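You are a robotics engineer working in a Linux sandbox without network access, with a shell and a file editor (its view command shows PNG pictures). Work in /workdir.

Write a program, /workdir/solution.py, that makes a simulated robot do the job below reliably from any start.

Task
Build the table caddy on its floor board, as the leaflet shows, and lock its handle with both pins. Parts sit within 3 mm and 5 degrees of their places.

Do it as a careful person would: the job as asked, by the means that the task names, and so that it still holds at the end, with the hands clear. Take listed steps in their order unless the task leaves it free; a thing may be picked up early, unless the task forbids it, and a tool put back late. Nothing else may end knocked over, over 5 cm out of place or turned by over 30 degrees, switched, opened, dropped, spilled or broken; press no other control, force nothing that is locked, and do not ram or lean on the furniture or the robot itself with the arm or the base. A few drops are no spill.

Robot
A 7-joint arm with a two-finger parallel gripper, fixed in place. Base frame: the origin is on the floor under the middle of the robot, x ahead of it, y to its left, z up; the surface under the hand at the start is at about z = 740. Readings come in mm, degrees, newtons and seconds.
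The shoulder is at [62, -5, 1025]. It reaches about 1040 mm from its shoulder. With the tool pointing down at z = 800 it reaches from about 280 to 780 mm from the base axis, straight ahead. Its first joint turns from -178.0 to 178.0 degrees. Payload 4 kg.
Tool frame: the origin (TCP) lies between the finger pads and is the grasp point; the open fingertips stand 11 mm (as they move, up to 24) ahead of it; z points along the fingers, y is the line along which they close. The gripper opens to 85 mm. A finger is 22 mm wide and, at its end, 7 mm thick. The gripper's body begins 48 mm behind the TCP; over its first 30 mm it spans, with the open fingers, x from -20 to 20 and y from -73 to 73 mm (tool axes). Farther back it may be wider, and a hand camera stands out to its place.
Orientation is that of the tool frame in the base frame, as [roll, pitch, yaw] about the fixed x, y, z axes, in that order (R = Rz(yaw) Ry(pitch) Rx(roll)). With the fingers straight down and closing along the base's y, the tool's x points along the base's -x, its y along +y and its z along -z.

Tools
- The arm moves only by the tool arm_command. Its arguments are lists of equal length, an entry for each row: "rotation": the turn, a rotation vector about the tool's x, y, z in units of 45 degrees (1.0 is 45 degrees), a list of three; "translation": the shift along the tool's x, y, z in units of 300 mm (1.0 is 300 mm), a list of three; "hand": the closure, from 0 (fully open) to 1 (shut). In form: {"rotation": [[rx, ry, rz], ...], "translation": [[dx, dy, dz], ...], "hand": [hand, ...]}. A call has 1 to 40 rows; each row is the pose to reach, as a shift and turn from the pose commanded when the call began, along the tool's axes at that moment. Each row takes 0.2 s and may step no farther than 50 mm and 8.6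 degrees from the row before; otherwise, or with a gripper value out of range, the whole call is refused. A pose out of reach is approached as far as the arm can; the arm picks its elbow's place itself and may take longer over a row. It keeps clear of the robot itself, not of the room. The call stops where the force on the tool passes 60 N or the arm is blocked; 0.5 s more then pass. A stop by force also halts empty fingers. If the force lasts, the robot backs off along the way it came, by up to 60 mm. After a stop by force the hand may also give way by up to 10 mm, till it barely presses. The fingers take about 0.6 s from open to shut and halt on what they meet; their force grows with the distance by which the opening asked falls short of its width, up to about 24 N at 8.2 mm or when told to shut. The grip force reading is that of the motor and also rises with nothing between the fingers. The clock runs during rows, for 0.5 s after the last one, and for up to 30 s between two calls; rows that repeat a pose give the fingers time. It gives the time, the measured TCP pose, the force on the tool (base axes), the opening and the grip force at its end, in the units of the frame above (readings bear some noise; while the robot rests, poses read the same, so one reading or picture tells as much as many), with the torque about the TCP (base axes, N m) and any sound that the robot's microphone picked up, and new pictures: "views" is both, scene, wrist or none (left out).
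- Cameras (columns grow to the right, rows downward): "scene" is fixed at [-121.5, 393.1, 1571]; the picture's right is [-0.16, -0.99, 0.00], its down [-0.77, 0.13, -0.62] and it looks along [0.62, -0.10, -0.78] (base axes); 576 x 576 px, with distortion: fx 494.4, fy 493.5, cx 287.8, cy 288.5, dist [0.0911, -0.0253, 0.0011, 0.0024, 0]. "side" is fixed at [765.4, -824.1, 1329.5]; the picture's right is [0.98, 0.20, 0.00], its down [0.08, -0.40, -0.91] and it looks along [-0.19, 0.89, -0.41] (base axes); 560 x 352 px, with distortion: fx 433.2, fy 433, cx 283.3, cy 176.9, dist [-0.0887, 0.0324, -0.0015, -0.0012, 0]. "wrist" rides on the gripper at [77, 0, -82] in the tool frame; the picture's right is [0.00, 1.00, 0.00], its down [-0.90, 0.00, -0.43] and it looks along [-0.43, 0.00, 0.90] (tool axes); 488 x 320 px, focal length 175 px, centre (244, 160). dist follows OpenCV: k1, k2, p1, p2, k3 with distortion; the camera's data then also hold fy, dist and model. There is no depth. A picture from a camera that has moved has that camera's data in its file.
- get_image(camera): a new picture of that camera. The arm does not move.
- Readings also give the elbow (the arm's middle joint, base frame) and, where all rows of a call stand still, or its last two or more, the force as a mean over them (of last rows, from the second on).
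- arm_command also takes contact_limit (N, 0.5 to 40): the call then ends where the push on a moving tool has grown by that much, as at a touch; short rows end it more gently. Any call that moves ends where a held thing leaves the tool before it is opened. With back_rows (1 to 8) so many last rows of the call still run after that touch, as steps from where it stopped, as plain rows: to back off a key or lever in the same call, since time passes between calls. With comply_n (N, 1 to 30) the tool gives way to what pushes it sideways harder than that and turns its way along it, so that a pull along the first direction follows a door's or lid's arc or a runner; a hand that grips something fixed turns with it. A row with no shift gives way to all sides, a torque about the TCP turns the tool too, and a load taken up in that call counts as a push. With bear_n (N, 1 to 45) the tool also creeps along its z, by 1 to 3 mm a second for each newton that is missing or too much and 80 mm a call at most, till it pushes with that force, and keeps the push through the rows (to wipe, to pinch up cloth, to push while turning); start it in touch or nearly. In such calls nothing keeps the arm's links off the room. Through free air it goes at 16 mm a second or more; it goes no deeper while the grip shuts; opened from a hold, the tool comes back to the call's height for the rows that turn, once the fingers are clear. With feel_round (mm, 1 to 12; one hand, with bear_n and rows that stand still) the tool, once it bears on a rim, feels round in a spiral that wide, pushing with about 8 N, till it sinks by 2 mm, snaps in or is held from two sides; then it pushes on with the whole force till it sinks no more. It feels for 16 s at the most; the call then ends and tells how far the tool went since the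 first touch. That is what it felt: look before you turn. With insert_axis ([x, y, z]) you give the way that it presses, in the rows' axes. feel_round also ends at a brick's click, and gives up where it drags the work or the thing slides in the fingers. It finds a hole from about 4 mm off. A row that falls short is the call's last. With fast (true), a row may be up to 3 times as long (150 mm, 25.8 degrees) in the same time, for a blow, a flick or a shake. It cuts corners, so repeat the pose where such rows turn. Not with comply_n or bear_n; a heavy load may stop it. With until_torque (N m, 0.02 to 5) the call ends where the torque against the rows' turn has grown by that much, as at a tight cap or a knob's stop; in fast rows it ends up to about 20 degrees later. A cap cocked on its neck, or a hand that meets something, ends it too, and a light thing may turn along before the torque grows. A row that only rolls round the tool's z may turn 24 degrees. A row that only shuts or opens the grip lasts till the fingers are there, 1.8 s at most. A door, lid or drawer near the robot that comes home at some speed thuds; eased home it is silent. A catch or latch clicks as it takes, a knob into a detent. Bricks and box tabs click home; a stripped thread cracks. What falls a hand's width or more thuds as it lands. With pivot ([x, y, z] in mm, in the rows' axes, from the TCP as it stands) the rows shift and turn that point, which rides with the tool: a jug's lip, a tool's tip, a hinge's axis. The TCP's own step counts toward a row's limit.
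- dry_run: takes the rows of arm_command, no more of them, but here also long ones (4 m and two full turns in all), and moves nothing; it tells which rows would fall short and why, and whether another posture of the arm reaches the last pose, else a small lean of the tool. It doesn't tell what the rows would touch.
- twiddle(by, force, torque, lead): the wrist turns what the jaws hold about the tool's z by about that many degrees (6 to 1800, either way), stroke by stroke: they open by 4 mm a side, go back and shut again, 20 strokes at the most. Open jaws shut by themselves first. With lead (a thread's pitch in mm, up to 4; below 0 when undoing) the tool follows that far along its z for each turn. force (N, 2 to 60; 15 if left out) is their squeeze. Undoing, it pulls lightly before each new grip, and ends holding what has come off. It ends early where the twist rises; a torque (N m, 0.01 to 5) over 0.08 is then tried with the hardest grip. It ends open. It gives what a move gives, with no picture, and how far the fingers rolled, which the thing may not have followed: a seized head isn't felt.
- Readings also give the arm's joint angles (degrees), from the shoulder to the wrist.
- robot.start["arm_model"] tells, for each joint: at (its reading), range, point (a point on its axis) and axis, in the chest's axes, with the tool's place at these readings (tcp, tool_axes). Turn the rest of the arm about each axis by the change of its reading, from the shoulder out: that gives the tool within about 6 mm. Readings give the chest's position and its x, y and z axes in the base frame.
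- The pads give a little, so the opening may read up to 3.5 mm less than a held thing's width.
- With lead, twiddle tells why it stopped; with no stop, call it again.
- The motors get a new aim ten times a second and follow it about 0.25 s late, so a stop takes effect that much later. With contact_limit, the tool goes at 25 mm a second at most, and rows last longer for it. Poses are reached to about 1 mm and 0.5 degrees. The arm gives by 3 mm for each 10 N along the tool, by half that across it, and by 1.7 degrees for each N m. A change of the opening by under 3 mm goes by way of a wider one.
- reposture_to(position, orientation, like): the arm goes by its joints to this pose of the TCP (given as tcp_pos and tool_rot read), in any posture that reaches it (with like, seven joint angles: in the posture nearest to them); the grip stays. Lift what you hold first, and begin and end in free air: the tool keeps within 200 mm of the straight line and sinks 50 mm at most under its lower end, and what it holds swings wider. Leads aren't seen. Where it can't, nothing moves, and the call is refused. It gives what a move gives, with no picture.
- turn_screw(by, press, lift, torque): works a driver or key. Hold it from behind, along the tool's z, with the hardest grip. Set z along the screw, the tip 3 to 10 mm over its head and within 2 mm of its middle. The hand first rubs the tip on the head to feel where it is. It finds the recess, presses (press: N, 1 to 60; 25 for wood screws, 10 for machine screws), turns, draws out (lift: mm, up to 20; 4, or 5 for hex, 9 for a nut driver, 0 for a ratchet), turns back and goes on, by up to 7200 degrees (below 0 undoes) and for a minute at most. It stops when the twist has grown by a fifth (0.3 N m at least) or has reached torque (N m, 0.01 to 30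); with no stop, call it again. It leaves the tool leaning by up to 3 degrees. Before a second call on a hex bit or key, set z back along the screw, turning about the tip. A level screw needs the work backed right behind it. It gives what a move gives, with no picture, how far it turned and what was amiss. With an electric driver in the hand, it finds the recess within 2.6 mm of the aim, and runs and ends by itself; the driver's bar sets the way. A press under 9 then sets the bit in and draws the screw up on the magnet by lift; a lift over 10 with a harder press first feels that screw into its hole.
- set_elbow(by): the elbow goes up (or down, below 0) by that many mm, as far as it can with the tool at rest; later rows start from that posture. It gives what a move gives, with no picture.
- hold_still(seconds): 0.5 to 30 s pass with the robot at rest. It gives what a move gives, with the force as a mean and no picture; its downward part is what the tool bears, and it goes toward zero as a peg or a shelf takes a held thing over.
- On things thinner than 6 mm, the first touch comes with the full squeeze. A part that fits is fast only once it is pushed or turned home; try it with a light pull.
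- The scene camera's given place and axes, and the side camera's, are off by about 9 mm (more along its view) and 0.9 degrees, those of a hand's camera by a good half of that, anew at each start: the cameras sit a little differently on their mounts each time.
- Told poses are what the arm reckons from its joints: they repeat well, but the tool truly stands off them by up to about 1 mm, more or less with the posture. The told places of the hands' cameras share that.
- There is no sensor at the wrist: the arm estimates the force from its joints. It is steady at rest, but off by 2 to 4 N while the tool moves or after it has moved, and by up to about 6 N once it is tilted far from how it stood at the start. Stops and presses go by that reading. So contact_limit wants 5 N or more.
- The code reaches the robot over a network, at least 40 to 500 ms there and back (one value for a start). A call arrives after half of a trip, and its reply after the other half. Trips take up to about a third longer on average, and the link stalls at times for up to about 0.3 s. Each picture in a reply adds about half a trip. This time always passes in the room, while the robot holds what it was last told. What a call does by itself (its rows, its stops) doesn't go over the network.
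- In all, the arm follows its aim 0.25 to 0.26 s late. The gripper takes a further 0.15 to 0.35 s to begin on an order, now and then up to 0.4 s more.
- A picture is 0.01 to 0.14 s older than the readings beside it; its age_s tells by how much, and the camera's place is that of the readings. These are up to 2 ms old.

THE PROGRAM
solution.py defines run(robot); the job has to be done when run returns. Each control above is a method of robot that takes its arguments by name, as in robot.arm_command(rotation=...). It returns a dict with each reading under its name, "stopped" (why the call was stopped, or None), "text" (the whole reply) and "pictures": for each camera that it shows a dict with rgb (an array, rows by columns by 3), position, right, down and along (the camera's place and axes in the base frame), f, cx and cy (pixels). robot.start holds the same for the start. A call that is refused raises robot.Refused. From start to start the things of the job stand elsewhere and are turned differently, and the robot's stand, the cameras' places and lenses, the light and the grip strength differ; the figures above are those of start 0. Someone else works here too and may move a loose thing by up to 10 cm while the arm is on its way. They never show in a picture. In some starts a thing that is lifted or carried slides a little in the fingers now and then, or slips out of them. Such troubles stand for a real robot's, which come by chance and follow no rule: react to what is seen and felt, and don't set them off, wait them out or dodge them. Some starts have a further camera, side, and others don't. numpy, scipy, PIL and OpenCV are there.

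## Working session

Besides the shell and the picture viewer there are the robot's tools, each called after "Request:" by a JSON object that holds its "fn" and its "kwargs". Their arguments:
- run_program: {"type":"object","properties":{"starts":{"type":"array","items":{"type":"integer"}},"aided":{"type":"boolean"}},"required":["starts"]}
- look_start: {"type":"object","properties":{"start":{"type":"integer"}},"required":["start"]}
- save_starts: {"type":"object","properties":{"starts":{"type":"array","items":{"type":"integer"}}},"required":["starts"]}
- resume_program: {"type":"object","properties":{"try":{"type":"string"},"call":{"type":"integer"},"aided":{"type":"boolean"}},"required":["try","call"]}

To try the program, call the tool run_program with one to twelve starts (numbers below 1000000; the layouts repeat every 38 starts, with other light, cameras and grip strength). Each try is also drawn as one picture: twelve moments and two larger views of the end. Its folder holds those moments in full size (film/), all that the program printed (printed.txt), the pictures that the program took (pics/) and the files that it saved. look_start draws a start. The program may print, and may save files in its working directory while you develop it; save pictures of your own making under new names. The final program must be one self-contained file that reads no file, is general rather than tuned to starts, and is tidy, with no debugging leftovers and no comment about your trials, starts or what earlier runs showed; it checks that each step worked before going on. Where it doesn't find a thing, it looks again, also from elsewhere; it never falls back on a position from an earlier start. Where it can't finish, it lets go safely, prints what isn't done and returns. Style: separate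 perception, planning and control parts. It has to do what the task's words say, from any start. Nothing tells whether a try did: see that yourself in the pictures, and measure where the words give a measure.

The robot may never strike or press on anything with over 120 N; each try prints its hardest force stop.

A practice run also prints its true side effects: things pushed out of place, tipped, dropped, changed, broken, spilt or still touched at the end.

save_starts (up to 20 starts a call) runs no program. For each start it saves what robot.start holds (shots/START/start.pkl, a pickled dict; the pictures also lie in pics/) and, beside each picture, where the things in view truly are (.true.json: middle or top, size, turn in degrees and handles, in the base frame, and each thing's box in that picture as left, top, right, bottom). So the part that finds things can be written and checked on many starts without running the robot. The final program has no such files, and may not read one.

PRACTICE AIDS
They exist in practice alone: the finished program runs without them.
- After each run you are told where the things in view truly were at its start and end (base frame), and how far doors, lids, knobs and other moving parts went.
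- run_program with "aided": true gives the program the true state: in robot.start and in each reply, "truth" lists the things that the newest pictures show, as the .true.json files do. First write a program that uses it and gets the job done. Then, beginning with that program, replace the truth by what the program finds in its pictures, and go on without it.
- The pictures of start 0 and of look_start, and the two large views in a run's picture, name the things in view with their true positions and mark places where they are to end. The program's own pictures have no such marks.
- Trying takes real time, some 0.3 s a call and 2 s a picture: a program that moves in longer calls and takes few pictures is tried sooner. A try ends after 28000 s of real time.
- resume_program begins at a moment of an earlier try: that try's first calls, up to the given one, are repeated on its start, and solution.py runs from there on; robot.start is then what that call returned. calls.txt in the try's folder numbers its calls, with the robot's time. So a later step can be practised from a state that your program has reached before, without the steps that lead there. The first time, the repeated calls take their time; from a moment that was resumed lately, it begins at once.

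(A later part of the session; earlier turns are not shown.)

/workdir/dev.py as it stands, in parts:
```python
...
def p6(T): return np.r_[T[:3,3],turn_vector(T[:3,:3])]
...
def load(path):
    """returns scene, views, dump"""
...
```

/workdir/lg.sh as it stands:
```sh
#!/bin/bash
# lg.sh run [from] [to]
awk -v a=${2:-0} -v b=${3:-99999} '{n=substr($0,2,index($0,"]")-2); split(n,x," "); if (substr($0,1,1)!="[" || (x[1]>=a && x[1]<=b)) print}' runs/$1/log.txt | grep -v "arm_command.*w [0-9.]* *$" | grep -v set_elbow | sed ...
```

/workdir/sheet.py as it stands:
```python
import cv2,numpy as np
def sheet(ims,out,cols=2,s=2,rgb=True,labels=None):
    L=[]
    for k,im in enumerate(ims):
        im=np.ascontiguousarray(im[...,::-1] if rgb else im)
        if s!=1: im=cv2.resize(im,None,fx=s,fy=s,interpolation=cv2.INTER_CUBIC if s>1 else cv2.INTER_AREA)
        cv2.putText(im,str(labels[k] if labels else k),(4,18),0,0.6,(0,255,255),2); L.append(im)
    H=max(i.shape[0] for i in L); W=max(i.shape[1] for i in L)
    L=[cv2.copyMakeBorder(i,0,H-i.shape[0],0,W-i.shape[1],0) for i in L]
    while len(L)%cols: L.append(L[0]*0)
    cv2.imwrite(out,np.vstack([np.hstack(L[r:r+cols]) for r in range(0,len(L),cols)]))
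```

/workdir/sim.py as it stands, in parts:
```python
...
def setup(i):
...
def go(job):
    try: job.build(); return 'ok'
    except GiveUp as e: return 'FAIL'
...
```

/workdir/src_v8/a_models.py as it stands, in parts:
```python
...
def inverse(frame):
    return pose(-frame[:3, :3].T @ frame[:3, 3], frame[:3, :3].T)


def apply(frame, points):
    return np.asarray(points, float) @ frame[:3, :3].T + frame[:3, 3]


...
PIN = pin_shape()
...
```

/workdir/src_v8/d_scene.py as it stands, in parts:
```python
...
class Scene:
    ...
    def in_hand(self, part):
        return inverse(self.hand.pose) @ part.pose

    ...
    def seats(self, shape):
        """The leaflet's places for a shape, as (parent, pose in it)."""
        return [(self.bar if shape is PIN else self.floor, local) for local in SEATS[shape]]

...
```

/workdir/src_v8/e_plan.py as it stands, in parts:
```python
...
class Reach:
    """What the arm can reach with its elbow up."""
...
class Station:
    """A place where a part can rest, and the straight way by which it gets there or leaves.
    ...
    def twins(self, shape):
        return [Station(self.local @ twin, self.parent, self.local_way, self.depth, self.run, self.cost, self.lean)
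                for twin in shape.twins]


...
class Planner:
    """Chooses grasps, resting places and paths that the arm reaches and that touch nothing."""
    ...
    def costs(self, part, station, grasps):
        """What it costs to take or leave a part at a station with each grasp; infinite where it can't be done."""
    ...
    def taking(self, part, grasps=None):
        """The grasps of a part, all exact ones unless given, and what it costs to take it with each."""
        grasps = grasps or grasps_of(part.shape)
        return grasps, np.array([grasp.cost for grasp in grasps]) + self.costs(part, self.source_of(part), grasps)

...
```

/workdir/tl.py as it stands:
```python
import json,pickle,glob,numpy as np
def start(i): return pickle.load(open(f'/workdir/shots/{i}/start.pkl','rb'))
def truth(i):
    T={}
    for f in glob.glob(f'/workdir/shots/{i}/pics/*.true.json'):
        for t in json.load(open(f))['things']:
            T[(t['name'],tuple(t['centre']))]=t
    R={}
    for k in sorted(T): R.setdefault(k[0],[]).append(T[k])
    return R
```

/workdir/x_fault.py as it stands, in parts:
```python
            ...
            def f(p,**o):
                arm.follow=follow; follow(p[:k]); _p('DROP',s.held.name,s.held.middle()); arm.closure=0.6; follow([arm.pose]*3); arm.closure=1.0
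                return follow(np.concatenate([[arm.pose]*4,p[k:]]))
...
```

Request:
{"fn": "run_program", "kwargs": {"starts": [312,313,314,315,316,317,318,319,320,321,322,323], "aided": true}}

```text
start 312: the program ran to its end; ended at 1002 s after 644 calls; force stops 0; side effects: none; picture: runs/027_start312/film.png
truly, at the start (base frame, mm): caddy floor middle [371.0, 345.0, 748.0], turned 73.0 degrees; end board middle [208.0, 650.0, 845.0], turned 50.0 degrees; side rail middle [649.0, 147.0, 767.0], turned 41.0 degrees; end board middle [258.0, 609.0, 845.0], turned 50.0 degrees; side rail middle [687.0, 103.0, 767.0], turned 41.0 degrees; short divider middle [149.0, 531.0, 767.0], turned -40.0 degrees; handle bar middle [529.0, 153.0, 757.0], turned -157.0 degrees; locking pin middle [242.0, 487.0, 779.0], turned -40.0 degrees; locking pin middle [293.0, 548.0, 779.0], turned -40.0 degrees; parts board middle [639.0, 158.0, 750.0], turned -49.0 degrees
truly, at the end (base frame, mm): caddy floor middle [372.0, 345.0, 748.0], turned 73.0 degrees; end board middle [344.0, 254.0, 834.0], turned -17.0 degrees; side rail middle [412.0, 332.0, 798.0], turned 73.0 degrees; end board middle [400.0, 436.0, 834.0], turned -17.0 degrees; side rail middle [331.0, 357.0, 798.0], turned -107.0 degrees; short divider middle [372.0, 345.0, 798.0], turned -17.0 degrees; handle bar middle [372.0, 345.0, 901.0], turned -107.0 degrees; locking pin middle [403.0, 446.0, 913.0], turned 73.0 degrees; locking pin middle [340.0, 244.0, 913.0], turned -107.0 degrees; caddy leaflet middle [631.0, 550.0, 873.0], turned -48.0 degrees; parts board middle [224.0, 575.0, 757.0], turned -40.0 degrees; parts board middle [639.0, 158.0, 750.0], turned -49.0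 degrees
The caddy is built and its handle is locked with both pins.
troubles: 5 ['105:side rail 1 is not where it was', '186:ay to bring the side rail 1 to its p', '293:side rail 1 is not where it was', '352:floor board is not where it was'] t 1001.7

start 313: the program ran to its end; ended at 1048 s after 607 calls; force stops 0; side effects: none; picture: runs/027_start313/film.png
truly, at the start (base frame, mm): caddy floor middle [433.0, 339.0, 748.0], turned 89.0 degrees; end board middle [212.0, 612.0, 845.0], turned 47.0 degrees; side rail middle [630.0, 100.0, 767.0], turned 42.0 degrees; end board middle [259.0, 568.0, 845.0], turned 47.0 degrees; side rail middle [668.0, 57.0, 767.0], turned 42.0 degrees; short divider middle [145.0, 497.0, 767.0], turned -43.0 degrees; handle bar middle [546.0, 164.0, 757.0], turned -153.0 degrees; locking pin middle [235.0, 447.0, 779.0], turned -43.0 degrees; locking pin middle [289.0, 505.0, 779.0], turned -43.0 degrees; parts board middle [225.0, 538.0, 757.0], turned -43.0 degrees
truly, at the end (base frame, mm): caddy floor middle [435.0, 406.0, 748.0], turned 89.0 degrees; end board middle [434.0, 311.0, 834.0], turned -1.0 degrees; side rail middle [393.0, 406.0, 798.0], turned 89.0 degrees; end board middle [437.0, 501.0, 834.0], turned -1.0 degrees; side rail middle [477.0, 405.0, 798.0], turned 89.0 degrees; short divider middle [436.0, 406.0, 798.0], turned -1.0 degrees; handle bar middle [435.0, 407.0, 901.0], turned -91.0 degrees; locking pin middle [437.0, 513.0, 913.0], turned -91.0 degrees; locking pin middle [434.0, 301.0, 913.0], turned -91.0 degrees; caddy leaflet middle [632.0, 532.0, 873.0], turned -42.0 degrees; parts board middle [225.0, 538.0, 757.0], turned -43.0 degrees
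The caddy is built and its handle is locked with both pins.
troubles: 4 ['107:floor board is not where it was', '188:divider is not where it was', '250:handle bar is not where it was', '495:pin 2 is not where it was'] t 1046.8

start 314: the program ran to its end; ended at 843 s after 552 calls; force stops 0; side effects: none; picture: runs/027_start314/film.png
truly, at the start (base frame, mm): caddy floor middle [314.0, 431.0, 748.0], turned 27.0 degrees; end board middle [135.0, 651.0, 845.0], turned 43.0 degrees; side rail middle [510.0, 161.0, 767.0], turned 33.0 degrees; end board middle [179.0, 603.0, 845.0], turned 43.0 degrees; side rail middle [542.0, 113.0, 767.0], turned 33.0 degrees; short divider middle [60.0, 541.0, 767.0], turned -47.0 degrees; handle bar middle [481.0, 282.0, 757.0], turned -161.0 degrees; locking pin middle [146.0, 484.0, 779.0], turned -47.0 degrees; locking pin middle [205.0, 539.0, 779.0], turned -47.0 degrees; parts board middle [502.0, 174.0, 750.0], turned -57.0 degrees; caddy leaflet middle [566.0, 558.0, 873.0], turned -47.0 degrees; parts board middle [143.0, 577.0, 757.0], turned -47.0 degrees
truly, at the end (base frame, mm): caddy floor middle [324.0, 436.0, 748.0], turned 28.0 degrees; end board middle [408.0, 480.0, 834.0], turned -62.0 degrees; side rail middle [343.0, 399.0, 798.0], turned 28.0 degrees; end board middle [240.0, 393.0, 834.0], turned 118.0 degrees; side rail middle [304.0, 473.0, 798.0], turned 28.0 degrees; short divider middle [323.0, 436.0, 798.0], turned -62.0 degrees; handle bar middle [325.0, 437.0, 901.0], turned 28.0 degrees; locking pin middle [232.0, 387.0, 913.0], turned 28.0 degrees; locking pin middle [418.0, 486.0, 913.0], turned 28.0 degrees; caddy leaflet middle [566.0, 558.0, 873.0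], turned -47.0 degrees; parts board middle [144.0, 577.0, 757.0], turned -47.0 degrees; parts board middle [502.0, 174.0, 750.0], turned -57.0 degrees
The caddy is built and its handle is locked with both pins.
troubles: 3 ['77:floor board is not where it was', '186:divider is not where it was', '292:handle bar is not where it was'] t 842.9

start 315: the program ran to its end; ended at 773 s after 400 calls; force stops 0; side effects: caddy handle on the floor; picture: runs/027_start315/film.png
truly, at the start (base frame, mm): caddy floor middle [406.0, 357.0, 748.0], turned -99.0 degrees; end board middle [255.0, 709.0, 845.0], turned 31.0 degrees; side rail middle [679.0, 192.0, 767.0], turned 45.0 degrees; end board middle [289.0, 653.0, 845.0], turned 31.0 degrees; side rail middle [720.0, 151.0, 767.0], turned 45.0 degrees; short divider middle [160.0, 616.0, 767.0], turned -59.0 degrees; handle bar middle [603.0, 272.0, 757.0], turned -126.0 degrees; locking pin middle [233.0, 543.0, 779.0], turned -59.0 degrees; locking pin middle [301.0, 585.0, 779.0], turned -59.0 degrees; parts board middle [668.0, 203.0, 750.0], turned -45.0 degrees
truly, at the end (base frame, mm): caddy floor middle [377.0, 353.0, 748.0], turned -113.0 degrees; end board middle [340.0, 265.0, 834.0], turned -23.0 degrees; side rail middle [339.0, 369.0, 798.0], turned -113.0 degrees; end board middle [415.0, 440.0, 834.0], turned -23.0 degrees; side rail middle [416.0, 336.0, 798.0], turned 67.0 degrees; short divider middle [378.0, 353.0, 798.0], turned -23.0 degrees; handle bar middle [345.0, -64.0, 31.0], turned -171.0 degrees; locking pin middle [233.0, 543.0, 779.0], turned -59.0 degrees; locking pin middle [301.0, 585.0, 779.0], turned -59.0 degrees; parts board middle [248.0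, 634.0, 757.0], turned -59.0 degrees
Stopped: the handle bar is nowhere to be seen. Not fitted: the handle bar, both pins.
troubles: 4 ['106:side rail 1 is not where it was', '159:side rail 1 is not where it was', '257:floor board is not where it was', '347:handle bar is not where it was'] t 773.1

start 316: the program ran to its end; ended at 1282 s after 667 calls; force stops 0; side effects: none; picture: runs/027_start316/film.png
truly, at the start (base frame, mm): caddy floor middle [394.0, 233.0, 748.0], turned 116.0 degrees; end board middle [266.0, 593.0, 845.0], turned 45.0 degrees; side rail middle [669.0, 107.0, 767.0], turned 42.0 degrees; end board middle [311.0, 546.0, 845.0], turned 45.0 degrees; side rail middle [707.0, 63.0, 767.0], turned 42.0 degrees; short divider middle [194.0, 480.0, 767.0], turned -45.0 degrees; handle bar middle [617.0, 264.0, 755.0], turned 104.0 degrees; locking pin middle [282.0, 426.0, 779.0], turned -45.0 degrees; locking pin middle [339.0, 483.0, 779.0], turned -45.0 degrees; parts board middle [659.0, 118.0, 750.0], turned -48.0 degrees
truly, at the end (base frame, mm): caddy floor middle [390.0, 239.0, 748.0], turned 118.0 degrees; end board middle [345.0, 323.0, 834.0], turned 28.0 degrees; side rail middle [427.0, 259.0, 798.0], turned 118.0 degrees; end board middle [435.0, 155.0, 834.0], turned 28.0 degrees; side rail middle [353.0, 219.0, 798.0], turned -62.0 degrees; short divider middle [390.0, 239.0, 798.0], turned -152.0 degrees; handle bar middle [389.0, 240.0, 901.0], turned -62.0 degrees; locking pin middle [339.0, 333.0, 913.0], turned -62.0 degrees; locking pin middle [439.0, 146.0, 913.0], turned -62.0 degrees; parts board middle [659.0, 118.0, 750.0], turned -48.0 degrees; parts board middle [277.0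, 519.0, 757.0], turned -45.0 degrees; caddy leaflet middle [659.0, 509.0, 873.0], turned -43.0 degrees
The caddy is built and its handle is locked with both pins.
troubles: 4 ['184:side rail 1 has slid too far in the ', '193:side rail 1 has slid too far in the ', '275:divider is not where it was', '495:pin 1 is not where it was'] t 1280.5

start 317: the program ran to its end; ended at 653 s after 343 calls; force stops 0; side effects: none; picture: runs/027_start317/film.png
truly, at the start (base frame, mm): caddy floor middle [249.0, 382.0, 748.0], turned -154.0 degrees; end board middle [84.0, 711.0, 845.0], turned 48.0 degrees; side rail middle [492.0, 186.0, 767.0], turned 43.0 degrees; end board middle [132.0, 667.0, 845.0], turned 48.0 degrees; side rail middle [532.0, 144.0, 767.0], turned 43.0 degrees; short divider middle [18.0, 595.0, 767.0], turned -42.0 degrees; handle bar middle [359.0, 284.0, 748.0], turned 42.0 degrees; locking pin middle [109.0, 546.0, 779.0], turned -42.0 degrees; locking pin middle [163.0, 605.0, 779.0], turned -42.0 degrees; parts board middle [98.0, 637.0, 757.0], turned -42.0 degrees; caddy leaflet middle [516.0, 561.0, 873.0], turned -45.0 degrees; parts board middle [482.0, 197.0, 750.0], turned -47.0 degrees
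truly, at the end (base frame, mm): caddy floor middle [249.0, 382.0, 748.0], turned -154.0 degrees; end board middle [334.0, 425.0, 834.0], turned -64.0 degrees; side rail middle [268.0, 345.0, 798.0], turned 26.0 degrees; end board middle [163.0, 341.0, 834.0], turned -64.0 degrees; side rail middle [230.0, 420.0, 798.0], turned 26.0 degrees; short divider middle [249.0, 382.0, 798.0], turned 116.0 degrees; handle bar middle [168.0, 162.0, 54.0], turned -88.0 degrees; locking pin middle [109.0, 546.0, 779.0], turned -42.0 degrees; locking pin middle [163.0, 605.0, 779.0], turned -42.0 degrees
Stopped: the handle bar is nowhere to be seen. Not fitted: the handle bar, both pins.
troubles: 3 ['170:divider is not where it was', '264:handle bar is not where it was', '303:handle bar is not where it was'] t 653.0

start 318: the program ran to its end; ended at 1078 s after 497 calls; force stops 0; side effects: none; picture: runs/027_start318/film.png
truly, at the start (base frame, mm): caddy floor middle [379.0, 406.0, 748.0], turned 16.0 degrees; end board middle [137.0, 661.0, 845.0], turned 42.0 degrees; side rail middle [572.0, 169.0, 767.0], turned 44.0 degrees; end board middle [181.0, 613.0, 845.0], turned 42.0 degrees; side rail middle [612.0, 127.0, 767.0], turned 44.0 degrees; short divider middle [61.0, 551.0, 767.0], turned -48.0 degrees; handle bar middle [496.0, 212.0, 757.0], turned 50.0 degrees; locking pin middle [147.0, 494.0, 779.0], turned -48.0 degrees; locking pin middle [206.0, 548.0, 779.0], turned -48.0 degrees; parts board middle [561.0, 180.0, 750.0], turned -46.0 degrees
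truly, at the end (base frame, mm): caddy floor middle [379.0, 406.0, 748.0], turned 16.0 degrees; end board middle [288.0, 380.0, 834.0], turned -74.0 degrees; side rail middle [369.0, 446.0, 798.0], turned 16.0 degrees; end board middle [471.0, 432.0, 834.0], turned -74.0 degrees; side rail middle [392.0, 365.0, 798.0], turned -164.0 degrees; short divider middle [380.0, 406.0, 798.0], turned -74.0 degrees; handle bar middle [233.0, 34.0, 54.0], turned -119.0 degrees; locking pin middle [147.0, 494.0, 779.0], turned -48.0 degrees; locking pin middle [206.0, 548.0, 779.0], turned -48.0 degrees; caddy leaflet middle [572.0, 629.0, 873.0], turned -44.0 degrees; parts board middle [144.0, 586.0, 757.0], turned -48.0 degrees
Stopped: no way to bring the handle bar to its place. Not fitted: the handle bar, both pins.
troubles: 11 ['191:handle bar is not where it was', '230:handle bar is not where it was', '268:ay to bring the handle bar to its pl', '295:ay to bring the handle bar to its pl'] t 1078.1

start 319: the program ran to its end; ended at 943 s after 464 calls; force stops 0; side effects: none; picture: runs/027_start319/film.png
truly, at the start (base frame, mm): caddy floor middle [498.0, 484.0, 748.0], turned 38.0 degrees; end board middle [220.0, 752.0, 845.0], turned 29.0 degrees; side rail middle [638.0, 281.0, 767.0], turned 39.0 degrees; end board middle [251.0, 695.0, 845.0], turned 29.0 degrees; side rail middle [675.0, 236.0, 767.0], turned 39.0 degrees; short divider middle [120.0, 664.0, 767.0], turned -61.0 degrees; handle bar middle [554.0, 308.0, 757.0], turned -164.0 degrees; locking pin middle [190.0, 588.0, 779.0], turned -61.0 degrees; locking pin middle [260.0, 626.0, 779.0], turned -61.0 degrees; parts board middle [628.0, 292.0, 750.0], turned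 -51.0 degrees
truly, at the end (base frame, mm): caddy floor middle [494.0, 489.0, 748.0], turned 37.0 degrees; end board middle [570.0, 546.0, 834.0], turned -53.0 degrees; side rail middle [520.0, 456.0, 798.0], turned 37.0 degrees; end board middle [418.0, 432.0, 834.0], turned 127.0 degrees; side rail middle [469.0, 523.0, 798.0], turned 37.0 degrees; short divider middle [494.0, 489.0, 798.0], turned 127.0 degrees; handle bar middle [494.0, 489.0, 901.0], turned 37.0 degrees; locking pin middle [190.0, 588.0, 779.0], turned -61.0 degrees; locking pin middle [260.0, 626.0, 779.0], turned -61.0 degrees; caddy leaflet middle [639.0, 689.0, 873.0], turned -44.0 degrees; parts board middle [629.0, 292.0, 750.0], turned -50.0 degrees; parts board middle [209.0, 678.0, 757.0], turned -61.0 degrees
Stopped: no way to bring the pin 1 to its place. Not fitted: both pins.
troubles: 11 ['139:arm did not get through', '251:handle bar is not where it was', '423:ay to bring the pin 1 to its place', '428:ay to bring the pin 1 to its place'] t 942.6

start 320: the program ran to its end; ended at 1229 s after 676 calls; force stops 0; side effects: none; picture: runs/027_start320/film.png
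truly, at the start (base frame, mm): caddy floor middle [381.0, 508.0, 748.0], turned -111.0 degrees; end board middle [198.0, 804.0, 845.0], turned 42.0 degrees; side rail middle [618.0, 348.0, 767.0], turned 41.0 degrees; end board middle [241.0, 755.0, 845.0], turned 42.0 degrees; side rail middle [656.0, 305.0, 767.0], turned 41.0 degrees; short divider middle [121.0, 695.0, 767.0], turned -48.0 degrees; handle bar middle [533.0, 377.0, 757.0], turned -129.0 degrees; locking pin middle [206.0, 637.0, 779.0], turned -48.0 degrees; locking pin middle [266.0, 690.0, 779.0], turned -48.0 degrees; parts board middle [608.0, 360.0, 750.0], turned -49.0 degrees; parts board middle [204.0, 729.0, 757.0], turned -48.0 degrees
truly, at the end (base frame, mm): caddy floor middle [381.0, 508.0, 748.0], turned -111.0 degrees; end board middle [415.0, 597.0, 834.0], turned -21.0 degrees; side rail middle [420.0, 493.0, 798.0], turned 69.0 degrees; end board middle [346.0, 420.0, 834.0], turned -21.0 degrees; side rail middle [341.0, 524.0, 798.0], turned 69.0 degrees; short divider middle [380.0, 509.0, 798.0], turned 159.0 degrees; handle bar middle [381.0, 510.0, 901.0], turned -111.0 degrees; locking pin middle [418.0, 608.0, 913.0], turned -111.0 degrees; locking pin middle [342.0, 411.0, 913.0], turned 69.0 degrees; parts board middle [608.0, 360.0, 750.0], turned -49.0 degrees; parts board middle [204.0, 729.0, 757.0], turned -48.0 degrees; caddy leaflet middle [563.0, 824.0, 873.0], turned -48.0 degrees
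The caddy is built and its handle is locked with both pins.
troubles: 5 ['131:side rail 1 is not where it was', '254:handle bar is not where it was', '292:floor board is not where it was', '456:pin 2 is not where it was'] t 1227.8

start 321: the program ran to its end; ended at 801 s after 395 calls; force stops 0; side effects: none; picture: runs/027_start321/film.png
truly, at the start (base frame, mm): caddy floor middle [498.0, 384.0, 748.0], turned 68.0 degrees; end board middle [258.0, 694.0, 845.0], turned 35.0 degrees; side rail middle [633.0, 167.0, 767.0], turned 48.0 degrees; end board middle [295.0, 640.0, 845.0], turned 35.0 degrees; side rail middle [676.0, 128.0, 767.0], turned 48.0 degrees; short divider middle [168.0, 595.0, 767.0], turned -55.0 degrees; handle bar middle [361.0, 279.0, 748.0], turned -52.0 degrees; locking pin middle [245.0, 527.0, 779.0], turned -55.0 degrees; locking pin middle [311.0, 573.0, 779.0], turned -55.0 degrees; parts board middle [622.0, 177.0, 750.0], turned -42.0 degrees
truly, at the end (base frame, mm): caddy floor middle [452.0, 310.0, 758.0], turned -178.0 degrees; end board middle [363.0, 311.0, 849.0], turned 92.0 degrees; side rail middle [457.0, 270.0, 809.0], turned -178.0 degrees; end board middle [552.0, 317.0, 837.0], turned 92.0 degrees; side rail middle [540.0, 350.0, 837.0], turned -133.0 degrees; short divider middle [168.0, 595.0, 767.0], turned -55.0 degrees; handle bar middle [362.0, 279.0, 748.0], turned -52.0 degrees; locking pin middle [245.0, 527.0, 779.0], turned -55.0 degrees; locking pin middle [311.0, 573.0, 779.0], turned -55.0 degrees; parts board middle [631.0, 164.0, 750.0], turned -42.0 degrees; caddy leaflet middle [671.0, 595.0, 873.0], turned -46.0 degrees
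Stopped: the floor board is nowhere to be seen. Not fitted: both side rails, the divider, the handle bar, both pins.
troubles: 5 ['128:side rail 1 is not where it was', '233:side rail 2 is not where it was', '309:floor board is not where it was', '343:floor board is not where it was'] t 800.6

start 322: the program ran to its end; ended at 1529 s after 693 calls; force stops 0; side effects: none; picture: runs/027_start322/film.png
truly, at the start (base frame, mm): caddy floor middle [413.0, 404.0, 748.0], turned -51.0 degrees; end board middle [250.0, 715.0, 845.0], turned 46.0 degrees; side rail middle [625.0, 200.0, 767.0], turned 48.0 degrees; end board middle [297.0, 670.0, 845.0], turned 46.0 degrees; side rail middle [668.0, 161.0, 767.0], turned 48.0 degrees; short divider middle [181.0, 600.0, 767.0], turned -44.0 degrees; handle bar middle [580.0, 285.0, 757.0], turned 44.0 degrees; locking pin middle [271.0, 549.0, 779.0], turned -44.0 degrees; locking pin middle [326.0, 606.0, 779.0], turned -44.0 degrees; parts board middle [614.0, 210.0, 750.0], turned -42.0 degrees; parts board middle [262.0, 641.0, 757.0], turned -44.0 degrees
truly, at the end (base frame, mm): caddy floor middle [612.0, 331.0, 748.0], turned -48.0 degrees; end board middle [549.0, 402.0, 834.0], turned 42.0 degrees; side rail middle [644.0, 358.0, 798.0], turned -48.0 degrees; end board middle [676.0, 260.0, 834.0], turned 42.0 degrees; side rail middle [581.0, 303.0, 798.0], turned 132.0 degrees; short divider middle [612.0, 330.0, 798.0], turned 42.0 degrees; handle bar middle [698.0, 211.0, 757.0], turned 38.0 degrees; locking pin middle [271.0, 550.0, 779.0], turned -44.0 degrees; locking pin middle [327.0, 607.0, 779.0], turned -44.0 degrees; parts board middle [724.0, 130.0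, 750.0], turned -48.0 degrees; caddy leaflet middle [674.0, 589.0, 873.0], turned -44.0 degrees
Stopped: no way to bring the handle bar to its place. Not fitted: the handle bar, both pins.
troubles: 11 ['111:side rail 2 is not where it was', '269:arm did not get through', '336:ay to bring the handle bar to its pl', '411:ay to bring the handle bar to its pl'] t 1528.9

start 323: the program ran to its end; ended at 745 s after 515 calls; force stops 0; side effects: none; picture: runs/027_start323/film.png
truly, at the start (base frame, mm): caddy floor middle [390.0, 403.0, 748.0], turned -55.0 degrees; end board middle [252.0, 768.0, 845.0], turned 53.0 degrees; side rail middle [658.0, 220.0, 767.0], turned 35.0 degrees; end board middle [304.0, 729.0, 845.0], turned 53.0 degrees; side rail middle [691.0, 172.0, 767.0], turned 35.0 degrees; short divider middle [198.0, 646.0, 767.0], turned -37.0 degrees; handle bar middle [723.0, 232.0, 757.0], turned -145.0 degrees; locking pin middle [293.0, 606.0, 779.0], turned -37.0 degrees; locking pin middle [341.0, 670.0, 779.0], turned -37.0 degrees; parts board middle [649.0, 232.0, 750.0], turned -55.0 degrees
truly, at the end (base frame, mm): caddy floor middle [386.0, 401.0, 748.0], turned -53.0 degrees; end board middle [329.0, 478.0, 834.0], turned 37.0 degrees; side rail middle [614.0, 281.0, 865.0], turned 173.0 degrees; end board middle [443.0, 325.0, 834.0], turned -143.0 degrees; side rail middle [691.0, 172.0, 767.0], turned 35.0 degrees; short divider middle [198.0, 646.0, 767.0], turned -37.0 degrees; handle bar middle [723.0, 232.0, 757.0], turned -145.0 degrees; locking pin middle [293.0, 606.0, 779.0], turned -37.0 degrees; locking pin middle [341.0, 670.0, 779.0], turned -37.0 degrees; parts board middle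 [273.0, 696.0, 757.0], turned -37.0 degrees; parts board middle [649.0, 232.0, 750.0], turned -55.0 degrees
Stopped: the arm did not get through. Not fitted: both side rails, the divider, the handle bar, both pins.
troubles: 51 ['76:floor board is not where it was', '122:side rail 1 is not where it was', '176:side rail 1 is not where it was', '230:robot refused a move: 483.9991209234'] t 744.7
```

```bash
cd /workdir && grep -h "FAULTS" runs/027_*/log.txt | cut -c1-80 | head -0; grep -m2 "refused" runs/027_start323/log.txt | cut -c1-400; ./lg.sh 027_start323 120 232 | cut -c1-140 | grep -v "follow_up" | head -30
```

```text
[230   448] TROUBLE the robot refused a move: 483.9991209234644 is not a number from -400 to 400
[122 221] TROUBLE the side rail 1 is not where it was
[122 221] SEEK side rail 1 [418.9 426.14 891.12]
[132 230] find side rail 1 True [425.8 374.99 760.02 83.6 41.18 40.72] 0.99 err [0.8 -0. 0. ] tilt 90
[132 230] EXAMINE [425.8 374.99 760.02]
[144 251] find side rail 1 True [425.55 375.04 760.21 83.92 41.3 40.65] 0.97 err [0.6 0. 0.2] tilt 90
[144 251] TAKE side rail 1 w36 tip[57. -10. 0.] tilt15
[156 295] taken w 36.5 [51.8 63.5 12.6 49.7 -8.9 82.6 10. ]
[156 295] PUT None [564.26 163.88 864.81 35.18 -84.92 35.18] w36 tip[57. -10. 0.] tilt75
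[161 307] hold side rail 1 True 9.9 slid [-2.31 -0.18 2.44 -0.24 -0.55 -0.96] wr0.93/107 sc0.00/0 err [0.7 0.1 -0.3] tilt 89
[165 310] hold side rail 1 True 0.0 slid [-2.5 -0.32 2.65 -0.21 -0.62 -0.9 ] wr0.96/107 sc0.00/0 err [-0.1 0.5 -0.7] tilt 90
[169 315] hold side rail 1 True 0.0 slid [-2.09 -0.4 2.19 -0.12 -0.61 -0.86] wr0.96/106 sc0.00/0 err [0.4 -0.2 -0.2] tilt 90
[171 319] arm_command 5 [553.3 173.7 931.2] F [-0.2 3.5 -0.2] w 36.5  5 touch
[171 319] pushed: short 0.5 off [0.55 -0.62 0.51 -0.41 0.02 0.22] [65. 52.7 17.5 100.5 67.4 70.3 -148.7]
[176 324] TROUBLE the side rail 1 is not where it was
[176 324] SEEK side rail 1 [564.26 163.88 864.81]
[186 336] find side rail 1 True [502.27 205.3 757.03 88.37 -29.4 -31.4 ] 0.97 err [0.3 -0.7 0. ] tilt 90
[186 336] EXAMINE [502.27 205.3 757.03]
[199 360] find side rail 1 True [501.93 206.01 757.11 87.54 -29.22 -31.49] 0.97 err [-0.1 0. 0.1] tilt 90
[199 360] TAKE side rail 1 w36 tip[55. 1. 0.] tilt32
[211 405] taken w 36.0 [9.9 59.6 9.4 65. -29.2 82.3 -31.1]
[211 405] PUT None [612.62 281.57 864.81 69.28 -69.28 69.28] w36 tip[55. 1. 0.] tilt60
[216 419] hold side rail 1 True 0.0 slid [-0.04 -0.44 0.17 -0.15 0.04 -0.37] wr0.94/117 sc0.93/15 err [-0.3 -0.4 -0.9] tilt 90
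[220 424] hold side rail 1 True 0.0 slid [0.11 -0.56 -0.07 -0.12 0.11 -0.35] wr0.93/116 sc0.99/12 err [-0.4 -0.2 -0.9] tilt 90
[222 428] pushed: short -0.4 off [-0.44 -0.86 0.67 -0.53 -0.04 0.32] [74.8 41.2 40.6 118.7 -52.3 -23.4 4.2]
[227 433] TAKE side rail 1 w8 tip[20. 0. -8.] tilt90
[230 448] TROUBLE the robot refused a move: 483.9991209234644 is not a number from -400 to 400
```

```bash
cd /workdir && ./lg.sh 027_start319 125 150 | cut -c1-150 | head -12; ./lg.sh 027_start319 410 430 | cut -c1-150 | head
```

```text
[129 214] follow_up side rail 2 True moved [-0.53 0.07 0.07 0.01 0.01 -0.01] wr0.99/147 sc0.92/50 err [0.1 0. -0. ] tilt 0
[136 227] taken w 8.0 [17.3 56.9 -6.9 56.4 5.8 67.2 16.3]
[136 227] PUT floor board [0. 42. 42. 0. 0. 0.] w8 tip[-20. 0. -8.] tilt0
[139 237] TROUBLE the arm did not get through
[144 243] hold side rail 2 True 9.9 slid [4.58 -0.3 -5.69 -0.19 -17.17 0.01] sc1.00/24 wr0.96/111 si0.90/93 err [0.4 0.1 -0.8] tilt 17
[144 243] follow_up floor board False moved [0. 0. 0. 0. 0. 0.] sc0.34/63 wr0.38/85 si0.38/20 err [47.5 -55.4 -0.1] tilt 0
[144 243] follow_up end kit True moved [0.89 2.27 0.03 0.04 0. -0.01] sc0.96/224 wr0.99/27 si0.86/112 
[144 243] follow_up handle bar True moved [-0.37 -0.38 0.04 0.65 0.02 -0.13] sc0.98/47 wr1.00/78 si0.83/100 err [1. -0.3 -0.1] tilt 0
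[144 243] SEEK floor board [540.52 432.59 747.94]
[418 644] follow_up handle bar True moved [0.09 -0.28 0.24 0.11 -0.01 0.01] barx -0.5 wr1.00/104 sc1.00/44 err [0.5 0.8 -0.2] tilt 0
[423 648] follow_up handle bar True moved [-0.69 0.26 0.32 0.28 0.07 0.06] barx -0.8 sc0.91/49 wr0.97/103 si0.98/64 err [0.1 0.2 -0.5] tilt 0
[423 648] TROUBLE no way to bring the pin 1 to its place
[428 681] follow_up floor board True moved [0.14 0.18 0.09 0.02 -0.03 -0.03] barx -0.2 sc0.95/55 wr0.88/50 si0.98/58 err [1. 0.4 -0.4] tilt 0
[428 681] follow_up end kit True moved [-0.13 -0.6 -0.31 0.05 0. 0.02] barx -0.2 sc0.95/236 wr0.98/55 si0.93/102 
[428 681] TROUBLE no way to bring the pin 1 to its place
```

```bash
cd /workdir && export OMP_NUM_THREADS=1 OPENBLAS_NUM_THREADS=1 && sed -n 40,70p dev.py && cat > t63.py <<'EOF'
from dev import *
sc,views,d=load('runs/027_start319/d428_up.pkl')
pl=Planner(sc,Reach(start(15)))
print('leaflet',p6(sc.leaflet.pose),'bar',p6(sc.bar.pose), 'shoulder',pl.reach.shoulder)
pin=sc.parts['pin 1']; G,c=pl.taking(pin); print('take ok',np.isfinite(c).sum(),len(G))
for parent,local in sc.seats(PIN):
    for st in Station(local,parent,depth=24,lean=Y*5*np.sign(local[0,3])).twins(PIN):
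        k=pl.costs(pin,st,G); print(p6(st.pose)[:3],'put ok',np.isfinite(k).sum(),'both',np.isfinite(k+c).sum())
for pn in ('pin 1','pin 2'):
    G,c=pl.taking(sc.parts[pn]); print(pn,np.isfinite(c).sum(),p6(sc.parts[pn].pose),sc.parts[pn].parent.name)
EOF
python t63.py; grep -n "find\b.*leaflet\|find end kit" runs/027_start319/log.txt | cut -c1-140
```

```text
    for n,(loc,par,pl) in st['bodies'].items():
        B[n].local=loc.copy(); B[n].parent=B[par] if par else None
        if pl: sc.placed.add(B[n])
        B[n].anchor=st.get('anchors',{}).get(n,B[n].local)
    for n,m in st['mounts'].items(): sc.mounts[n].local=m.copy()
    views=[]
    for v in d['views']:
        T=v['told']
        pic=dict(rgb=cv2.imdecode(v['png'],1),right=T[:3,0],down=T[:3,1],along=T[:3,2],position=T[:3,3],f=v['focal'][0],fy=v['focal'][1],cx=v['centre'][0]+0.5,cy=v['centre'][1]+0.5,dist=v['dist'])
        views.append(View(v['name'],pic,sc.mounts[v['name']],Boxes(*v['boxes'])))
    sc.B=B
    for v in views:
        if len(sc.usual[v.name])==2: sc.usual[v.name]+=(usual_colour(v)[2],)
    return sc,views,d
def rectify(view,frame,z,xr,yr,s=6):
    xs=np.arange(xr[0],xr[1],1/s); ys=np.arange(yr[1],yr[0],-1/s)
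    g=np.stack(np.meshgrid(xs,ys),-1); P=apply(frame,np.dstack([g,np.full(g.shape[:2],z)]))
    px=view.project(P)[0].astype(np.float32)
    return cv2.remap(view.rgb,px,None,cv2.INTER_CUBIC)
leaflet [574.36 620.41 742.46  -0.04   0.02 -43.81] bar [ 494.49  489.62  900.61 -170.66  -57.19   -0.15] shoulder [  59.8   -0.2 1024.7]
take ok 197 928
[409.9  425.76 892.44] put ok 0 both 0
[409.9  425.76 892.44] put ok 0 both 0
[579.1  553.49 892.78] put ok 0 both 0
[579.1  553.49 892.78] put ok 0 both 0
pin 1 197 [190.68 588.64 775.13  -0.03  -0.08  28.5 ] end kit
pin 2 136 [261.   626.97 775.07  -0.07   0.06  28.67] end kit
3:[ 17    18] find end kit True [208.37 679.9  749.71  -0.08  -0.02 -61.58] 0.89 
4:[ 17    18] find leaflet True [575.08 621.55 741.38   0.02  -0.01 -43.94] 0.85 
```

```bash
cd /workdir && grep -H "ENTER" runs/0[12]*/log.txt | sed 's/  */ /g; s/\[ /[/g' | grep -v "145\. 0\. 0\. \(0\|180\)\.\]" | cut -c1-120 | head -20; echo; grep -H "ENTER" runs/0[12]*/log.txt | grep "tilt[6-9][0-9]" | sed 's/  */ /g' | cut -c1-110 | head -20; grep -n "twin" src_v5/g_job.py src_v6/g_job.py src_v4/g_job.py | cut -c1-200
```

```text
runs/027_start319/log.txt:[287 484] ENTER [-92. 0. 145. 180. 0. 0.] w16 tip[-35. -10. 0.] tilt90
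runs/027_start319/log.txt:[354 556] ENTER [0. 0. 145. 180. 0. 0.] w16 tip[59. 0. 10.] tilt15

runs/017_start102/log.txt:[204 333] ENTER [-92. 0. 145. 0. 0. 0.] w16 tip[-19. 5. 0.] tilt90
runs/022_start307/log.txt:[425 836] ENTER [-92. 0. 145. 0. 0. 180.] w16 tip[35. -5. 0.] tilt90
runs/026_start406/log.txt:[204 339] ENTER [ 92. 0. 145. 0. 0. 0.] w16 tip[19. -5. 0.] tilt90
runs/027_start319/log.txt:[287 484] ENTER [-92. 0. 145. 180. 0. 0.] w16 tip[-35. -10. 0.] tilt90
src_v5/g_job.py:61:                gaps = [gap(part.local @ twin, local) for twin in shape.twins]
src_v5/g_job.py:115:        level = min((flat(target, 0, HOLE_Z) @ twin for twin in BAR.twins), key=lambda seat: gap(seat, bar.local)[1])
src_v6/g_job.py:61:                gaps = [gap(part.local @ twin, local) for twin in shape.twins]
src_v6/g_job.py:115:        level = min((flat(target, 0, HOLE_Z) @ twin for twin in BAR.twins), key=lambda seat: gap(seat, bar.local)[1])
src_v4/g_job.py:65:                gaps = [gap(part.local @ twin, local) for twin in shape.twins]
src_v4/g_job.py:119:        level = min((flat(target, 0, HOLE_Z) @ twin for twin in BAR.twins), key=lambda seat: gap(seat, bar.local)[1])
```

```bash
cd /workdir && for s in 315 317 318 321 322; do echo == $s; grep -E "FAULTS|DROP|STALE|TROUBLE|ENTER|TAKE|PUT|LAY|find .* (True|False)" runs/027_start$s/log.txt | sed 's/  */ /g; s/\[ /[/g' | awk 'NR==1||/STALE|DROP/{f=1} NR==1{print; f=0; next} f' | grep -v "find \(end kit\|rail kit\|leaflet\)" | awk '!s[$0]++' | cut -c1-110 | (if [ $s -lt 320 ]; then grep -i "handle\|FAULTS\|STALE\|ENTER" | head -8; else head -24; fi); done
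```

```text
== 315
[0 0] FAULTS ['side rail', 'handle bar'] 6 0 False
[241 456] STALE floor board [-73.03 -61.3 0. ]
[328 575] TAKE handle bar w16 tip[-59. 0. -5.] tilt15
[343 608] DROP handle bar [437.56 145.65 917.93]
[347 619] TROUBLE the handle bar is not where it was
[357 628] find handle bar False [280.28 125.66 900.21 -0.47 -0.04 66.9 ] 0.25 err [-62.7 174.7 868.2] tilt 12
[363 644] find handle bar True [96.93 466.15 756.49 -74.33 32.03 -35.95] 0.75 err [-247.1 529.2 725.5] tilt 11
[377 672] find handle bar False [96.93 466.15 756.49 -74.33 32.03 -35.95] 0.59 err [-247.1 530.2 725.5] tilt 1
== 317
[0 0] FAULTS ['handle bar', 'short divider'] 4 0 True
[152 252] STALE floor board [-54.47 -21.05 0. ]
[259 457] STALE handle bar [13.58 -53.63 0. ]
[259 457] TAKE handle bar ROUGH w17 tip[96. -0. -7.] tilt30
[264 496] TROUBLE the handle bar is not where it was
[274 506] find handle bar True [377.1 351.84 747.51 -2.15 5.47 -137.41] 0.83 err [-0.9 -0.2 -0.5] tilt 0
[286 524] find handle bar True [377.73 351.38 748.13 0.27 -1.02 -137.48] 0.96 err [-0.3 -0.6 0.1] tilt 0
[286 524] TAKE handle bar w16 tip[-56. 0. -7.] tilt1
== 318
[0 0] FAULTS ['handle bar', 'locking pin'] 7 0 True
[186 333] STALE handle bar [41.92 79.12 0. ]
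[186 333] TAKE handle bar w16 tip[56. 0. -7.] tilt2
[191 342] TROUBLE the handle bar is not where it was
[201 353] find handle bar True [496.33 211.35 756.29 -2.87 -1.01 49.83] 0.98 err [0.3 -0.6 -0.7] tilt 0
[213 372] find handle bar True [495.84 211.82 757.16 0.12 -0.59 -130.14] 0.97 err [-0.2 -0.2 0.2] tilt 0
[213 372] TAKE handle bar w16 tip[56. 0. -7.] tilt0
[226 401] DROP handle bar [303.37 238.02 901.13]
== 321
[0 0] FAULTS ['short divider', 'side rail'] 6 1 False
[124 243] DROP side rail 1 [585.68 267.88 888.64]
[128 252] TROUBLE the side rail 1 is not where it was
[138 262] find side rail 1 True [598.92 251.88 752.41 81.81 42.68 42.98] 0.98 err [-1.1 0.9 -0.6] tilt 90
[151 286] find side rail 1 True [598.9 251.81 752.96 83.73 43.65 42.49] 0.97 err [-1.1 0.8 -0. ] tilt 90
[151 286] TAKE side rail 1 w36 tip[-19. -1. 0.] tilt15
[163 336] PUT end kit [-60. 45. 116. 69.28 69.28 -69.28] w36 tip[-19. -1. 0.] tilt75
[183 374] TAKE side rail 1 w8 tip[41. 0. -8.] tilt75
[197 410] PUT floor board [0. 42. 42. 0. 0. 0.] w8 tip[41. 0. -8.] tilt15
[218 448] TAKE side rail 2 w8 tip[-20. 0. -8.] tilt0
[230 473] PUT floor board [0. -42. 42. 0. 0. 180.] w8 tip[-20. 0. -8.] tilt0
[233 482] TROUBLE the side rail 2 is not where it was
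[243 492] find side rail 2 True [573.21 160.23 762.47 76.42 -57.08 -47.9 ] 0.94 err [-0.8 1.2 0.5] tilt 93
[255 514] find side rail 2 True [573.67 159.98 761.99 76.88 -57.31 -47.8 ] 0.95 err [-0.3 1. -0. ] tilt 93
[255 514] TAKE side rail 2 w36 tip[-19. -1. 0.] tilt21
[268 569] STALE floor board [51.4 -53.69 0. ]
[268 569] PUT end kit [-60. 45. 116. 69.28 69.28 -69.28] w36 tip[-19. -1. 0.] tilt75
[291 604] TAKE side rail 2 w8 tip[41. 0. -8.] tilt75
[304 636] PUT floor board [0. -42. 42. 0. 0. 180.] w8 tip[41. 0. -8.] tilt15
[309 647] TROUBLE the floor board is not where it was
[320 661] find floor board True [492.64 381.52 756.47 0.02 -0.01 66.07] 0.83 err [-1.4 -0.5 0.5] tilt 0
[320 661] PUT floor board [0. -42. 42. 0. 0. 180.] w8 tip[41. 0. -8.] tilt15
[343 697] TROUBLE the floor board is not where it was
[353 710] find floor board False [493.48 382.29 755.79 0.17 0.03 66.14] 0.27 err [111.5 64.3 -13.2] tilt 6
== 322
[0 0] FAULTS ['locking pin', 'side rail'] 7 0 False
[107 190] DROP side rail 2 [596.78 261.84 1132.39]
[111 201] TROUBLE the side rail 2 is not where it was
[121 210] find side rail 2 True [635.19 323.04 768.65 22.09 116.18 129.16] 0.98 err [1.2 -1. -0.3] tilt 85
[133 230] find side rail 2 True [635.22 323.87 768.91 21.86 114.9 130.12] 0.96 err [1.2 -0.1 -0.1] tilt 85
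[133 230] TAKE side rail 2 w36 tip[57. -10. 0.] tilt10
[145 274] PUT rail kit [73. -60. 116. 69.28 -69.28 69.28] w36 tip[57. -10. 0.] tilt75
[165 305] TAKE side rail 2 w8 tip[20. 0. -8.] tilt90
[181 340] PUT floor board [0. -42. 42. 0. 0. 0.] w8 tip[20. 0. -8.] tilt0
[201 374] TAKE side rail 1 w8 tip[-20. 0. -8.] tilt0
[213 395] PUT floor board [0. 42. 42. 0. 0. 0.] w8 tip[-20. 0. -8.] tilt0
[233 426] TAKE divider w8 tip[0. 0. -3.] tilt0
[245 446] PUT floor board [0. 0. 42. 0. 0. 90.] w8 tip[0. 0. -3.] tilt0
[265 477] STALE floor board [28.75 94.84 0. ]
[265 477] TAKE handle bar w16 tip[-56. 0. -7.] tilt2
[269 488] TROUBLE the arm did not get through
[285 505] find floor board True [615.06 330.43 755.41 -0.03 0.04 131.51] 0.97 err [3.1 -0.6 -0.6] tilt 0
[295 520] find handle bar False [581.45 284.12 756.86 1.35 -2.88 -135.69] 0.25 err [-116.6 73.1 -0.1] tilt 0
[301 536] find handle bar True [857.19 74.03 755.8 -67.15 -153.47 37.72] 0.64 err [159.2 -137. -1.2] tilt 0
[313 561] find handle bar False [857.19 74.03 755.8 -67.15 -153.47 37.72] 0.43 err [159.2 -137. -1.2] tilt 0
[319 585] find handle bar False [857.19 74.03 755.8 -67.15 -153.47 37.72] 0.37 err [159.2 -137. -1.2] tilt 0
[324 604] find handle bar True [1046.37 364.5 873.08 -84.04 61.38 84.03] 0.58 err [348.4 153.5 116.1] tilt 0
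[336 633] find handle bar True [1047.59 366.7 865.94 -74.71 65.86 74.08] 0.61 err [349.6 155.7 108.9] tilt 0
[336 633] find handle bar True [1047.29 366.64 866.21 -69.57 69.44 69.3 ] 0.66 err [349.3 155.6 109.2] tilt 0
```

```bash
cd /workdir && ./lg.sh 027_start321 304 345 | cut -c1-150 | head -22; ./lg.sh 027_start317 286 305 | cut -c1-140 | grep -v follow_up | head -5
```

```text
[304 636] taken w 7.9 [97.2 61. 1.4 91.1 108.7 62.1 -153.2]
[304 636] PUT floor board [0. -42. 42. 0. 0. 180.] w8 tip[41. 0. -8.] tilt15
[309 647] hold side rail 2 True 0.0 slid [0.19 -0.06 0.49 -0.01 -0.01 -0.04] wr0.92/112 sc0.94/71 err [-0.4 -0.4 -0.6] tilt 0
[309 647] follow_up floor board False moved [0. 0. 0. 0. 0. 0.] wr0.39/8 sc0.38/82 err [55.3 -50.2 -0.7] tilt 0
[309 647] TROUBLE the floor board is not where it was
[309 647] SEEK floor board [549.33 331.79 747.3 ]
[320 661] follow_up floor board False moved [0. 0. 0. 0. 0. 0.] wr0.21/76 sc0.38/82 wr0.25/61 err [55.3 -50.2 -0.7] tilt 0
[320 661] find floor board True [492.64 381.52 756.47 0.02 -0.01 66.07] 0.83 err [-1.4 -0.5 0.5] tilt 0
[320 661] PUT floor board [0. -42. 42. 0. 0. 180.] w8 tip[41. 0. -8.] tilt15
[324 671] hold side rail 2 True 9.9 slid [4.25 -0.25 1.82 0.1 -7.3 -0.02] wr0.93/115 sc1.00/65 err [0. 0.9 0.3] tilt 7
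[324 671] follow_up floor board True moved [1.17 -0.23 -1.22 0.06 -0.04 0.1 ] wr0.93/8 sc1.00/83 err [-0.7 0.5 -0.8] tilt 0
[328 675] hold side rail 2 True 0.0 slid [3.87 -0.25 1.76 0.31 -7.3 0.01] wr0.96/114 sc0.98/78 err [0.7 0.4 0.2] tilt 0
[328 675] follow_up floor board True moved [0.14 -0.15 -0.13 0.04 0. 0. ] wr0.75/8 sc0.99/83 err [-0.5 0.6 -0.9] tilt 0
[332 680] hold side rail 2 True 0.0 slid [4.06 -0.34 1.74 0.06 -7.27 0.13] wr0.96/114 sc0.95/66 err [0.2 0.9 -0. ] tilt 0
[332 680] follow_up floor board True moved [-0.26 -0.08 0.66 0.04 -0.01 -0.02] wr0.75/16 sc0.99/83 err [-0.5 0.3 -0.2] tilt 0
[338 691] arm_command 6 [516.9 330.6 830. ] F [-0.1 -0.6 -1.1] w 7.9  6 touch
[338 691] pushed: short 14.5 off [-0.14 -0.3 14.52 -0.08 -0.42 0.09] [41.8 51.1 8.2 68.1 -2.7 68.3 31.4]
[343 697] hold side rail 2 True 9.9 slid [5.24 -0.44 0.76 0.13 -10.74 0.11] wr0.95/112 sc0.93/72 err [0.2 0.3 0.5] tilt 3
[343 697] follow_up floor board False moved [0. 0. 0. 0. 0. 0.] wr0.75/8 sc0.54/83 err [-3.5 -6.7 -37.2] tilt 2
[343 697] TROUBLE the floor board is not where it was
[343 697] SEEK floor board [493.47 382.31 747.79]
[286 524] find handle bar True [377.73 351.38 748.13 0.27 -1.02 -137.48] 0.96 err [-0.3 -0.6 0.1] tilt 0
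[286 524] TAKE handle bar w16 tip[-56. 0. -7.] tilt1
[298 546] taken w 16.1 [41.4 46.9 -10.7 87.4 11.9 46.8 -14.6]
[299 552] DROP handle bar [90.72 271.64 991.43]
[300 554] arm_command 3 [34.5 267.4 1009. ] F [2.5 -1.2 -2.8] w 33.7 ['heard: thud, thud']
```

```bash
cd /workdir && export OMP_NUM_THREADS=1 OPENBLAS_NUM_THREADS=1 && cat > t64.py <<'EOF'
from sim import *
import collections
for i in eval(sys.argv[1]):
    job=setup(i); f=job.arm.follow; rec=collections.defaultdict(list)
    def follow(path,**k):
        path=np.array(list(path))
        if job.held and len(path)>8:
            P=np.array([apply(inverse(job.scene.leaflet.pose)@t@job.scene.in_hand(job.held),job.held.shape.middle) for t in path])
            d=P[:,1]+400
            if d.min()<min(d[0],d[-1])-15 and d.min()<90 or d.min()<40: rec[job.held.name[0]].append(f'{d[0]:.0f}/{d.min():.0f}/{d[-1]:.0f}({np.mean(d<40):.1f})')
        return f(path,**k)
    job.arm.follow=follow; go(job); print(i,{k:v[:1] if k=='h' else v[:2] for k,v in rec.items()},flush=True)
EOF
(timeout 500 python t64.py "range(0,38,2)" > o1.txt 2>&1 & timeout 500 python t64.py "range(1,38,2)" > o2.txt 2>&1; wait); cat o1.txt o2.txt | grep -v "{}" | tr -d "'" | cut -c1-120
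```

```text
0 {h: [244/24/24(0.3)]}
2 {h: [107/-53/-13(0.7)], p: [197/74/116(0.0)]}
4 {h: [139/-32/2(0.6)], p: [104/69/136(0.0)]}
6 {e: [166/-27/-27(0.4), -27/-27/-27(1.0)], s: [110/14/14(0.3), 14/14/14(1.0)], h: [56/-139/-139(0.7)], p: [82/-85/-40(0
8 {h: [136/-87/-56(0.6)], p: [249/24/63(0.2)]}
10 {h: [233/-39/-12(0.5)], p: [141/74/116(0.0)]}
12 {e: [260/54/134(0.0)], h: [282/22/22(0.2)]}
14 {h: [145/-45/-13(0.6)], p: [178/59/104(0.0)]}
16 {h: [154/-121/-84(0.6)], p: [108/-3/39(0.5), 39/39/43(0.3)]}
20 {h: [202/-98/-61(0.5)], p: [240/33/74(0.1)]}
22 {e: [238/3/116(0.2)]}
24 {e: [158/-28/290(0.5)], d: [36/36/36(1.0), 36/36/195(0.2)], h: [146/-92/-53(0.6)], p: [55/16/82(0.7)]}
30 {s: [198/33/33(0.2), 33/33/33(1.0)]}
32 {h: [246/-54/-54(0.3)], p: [137/33/77(0.1)]}
34 {h: [231/-42/-42(0.4)], p: [234/49/91(0.0)]}
1 {h: [68/3/42(0.7)]}
3 {d: [73/47/261(0.0)]}
5 {e: [261/69/182(0.0)]}
7 {h: [304/-54/-20(0.4)], p: [136/50/94(0.0)]}
9 {h: [187/24/56(0.2)]}
11 {h: [230/-50/-50(0.4)], p: [235/19/59(0.2)]}
13 {h: [192/-51/-51(0.4)]}
15 {h: [138/-58/-19(0.6)], p: [81/43/114(0.0)]}
17 {h: [36/-104/-18(1.0)], p: [210/60/106(0.0)]}
21 {h: [168/27/61(0.2)]}
23 {e: [250/18/128(0.2)], h: [204/-7/-7(0.3)], p: [169/69/111(0.0)]}
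25 {h: [174/-23/-23(0.4)], p: [127/65/112(0.0)]}
27 {h: [140/-102/-64(0.6)], p: [228/28/67(0.1)]}
29 {h: [248/-43/-4(0.4)]}
31 {h: [147/-35/-35(0.4)], p: [140/42/89(0.0)]}
33 {d: [93/61/266(0.0)]}
35 {h: [259/6/6(0.2)], p: [123/84/136(0.0)]}
37 {h: [210/-90/-52(0.5)]}
```

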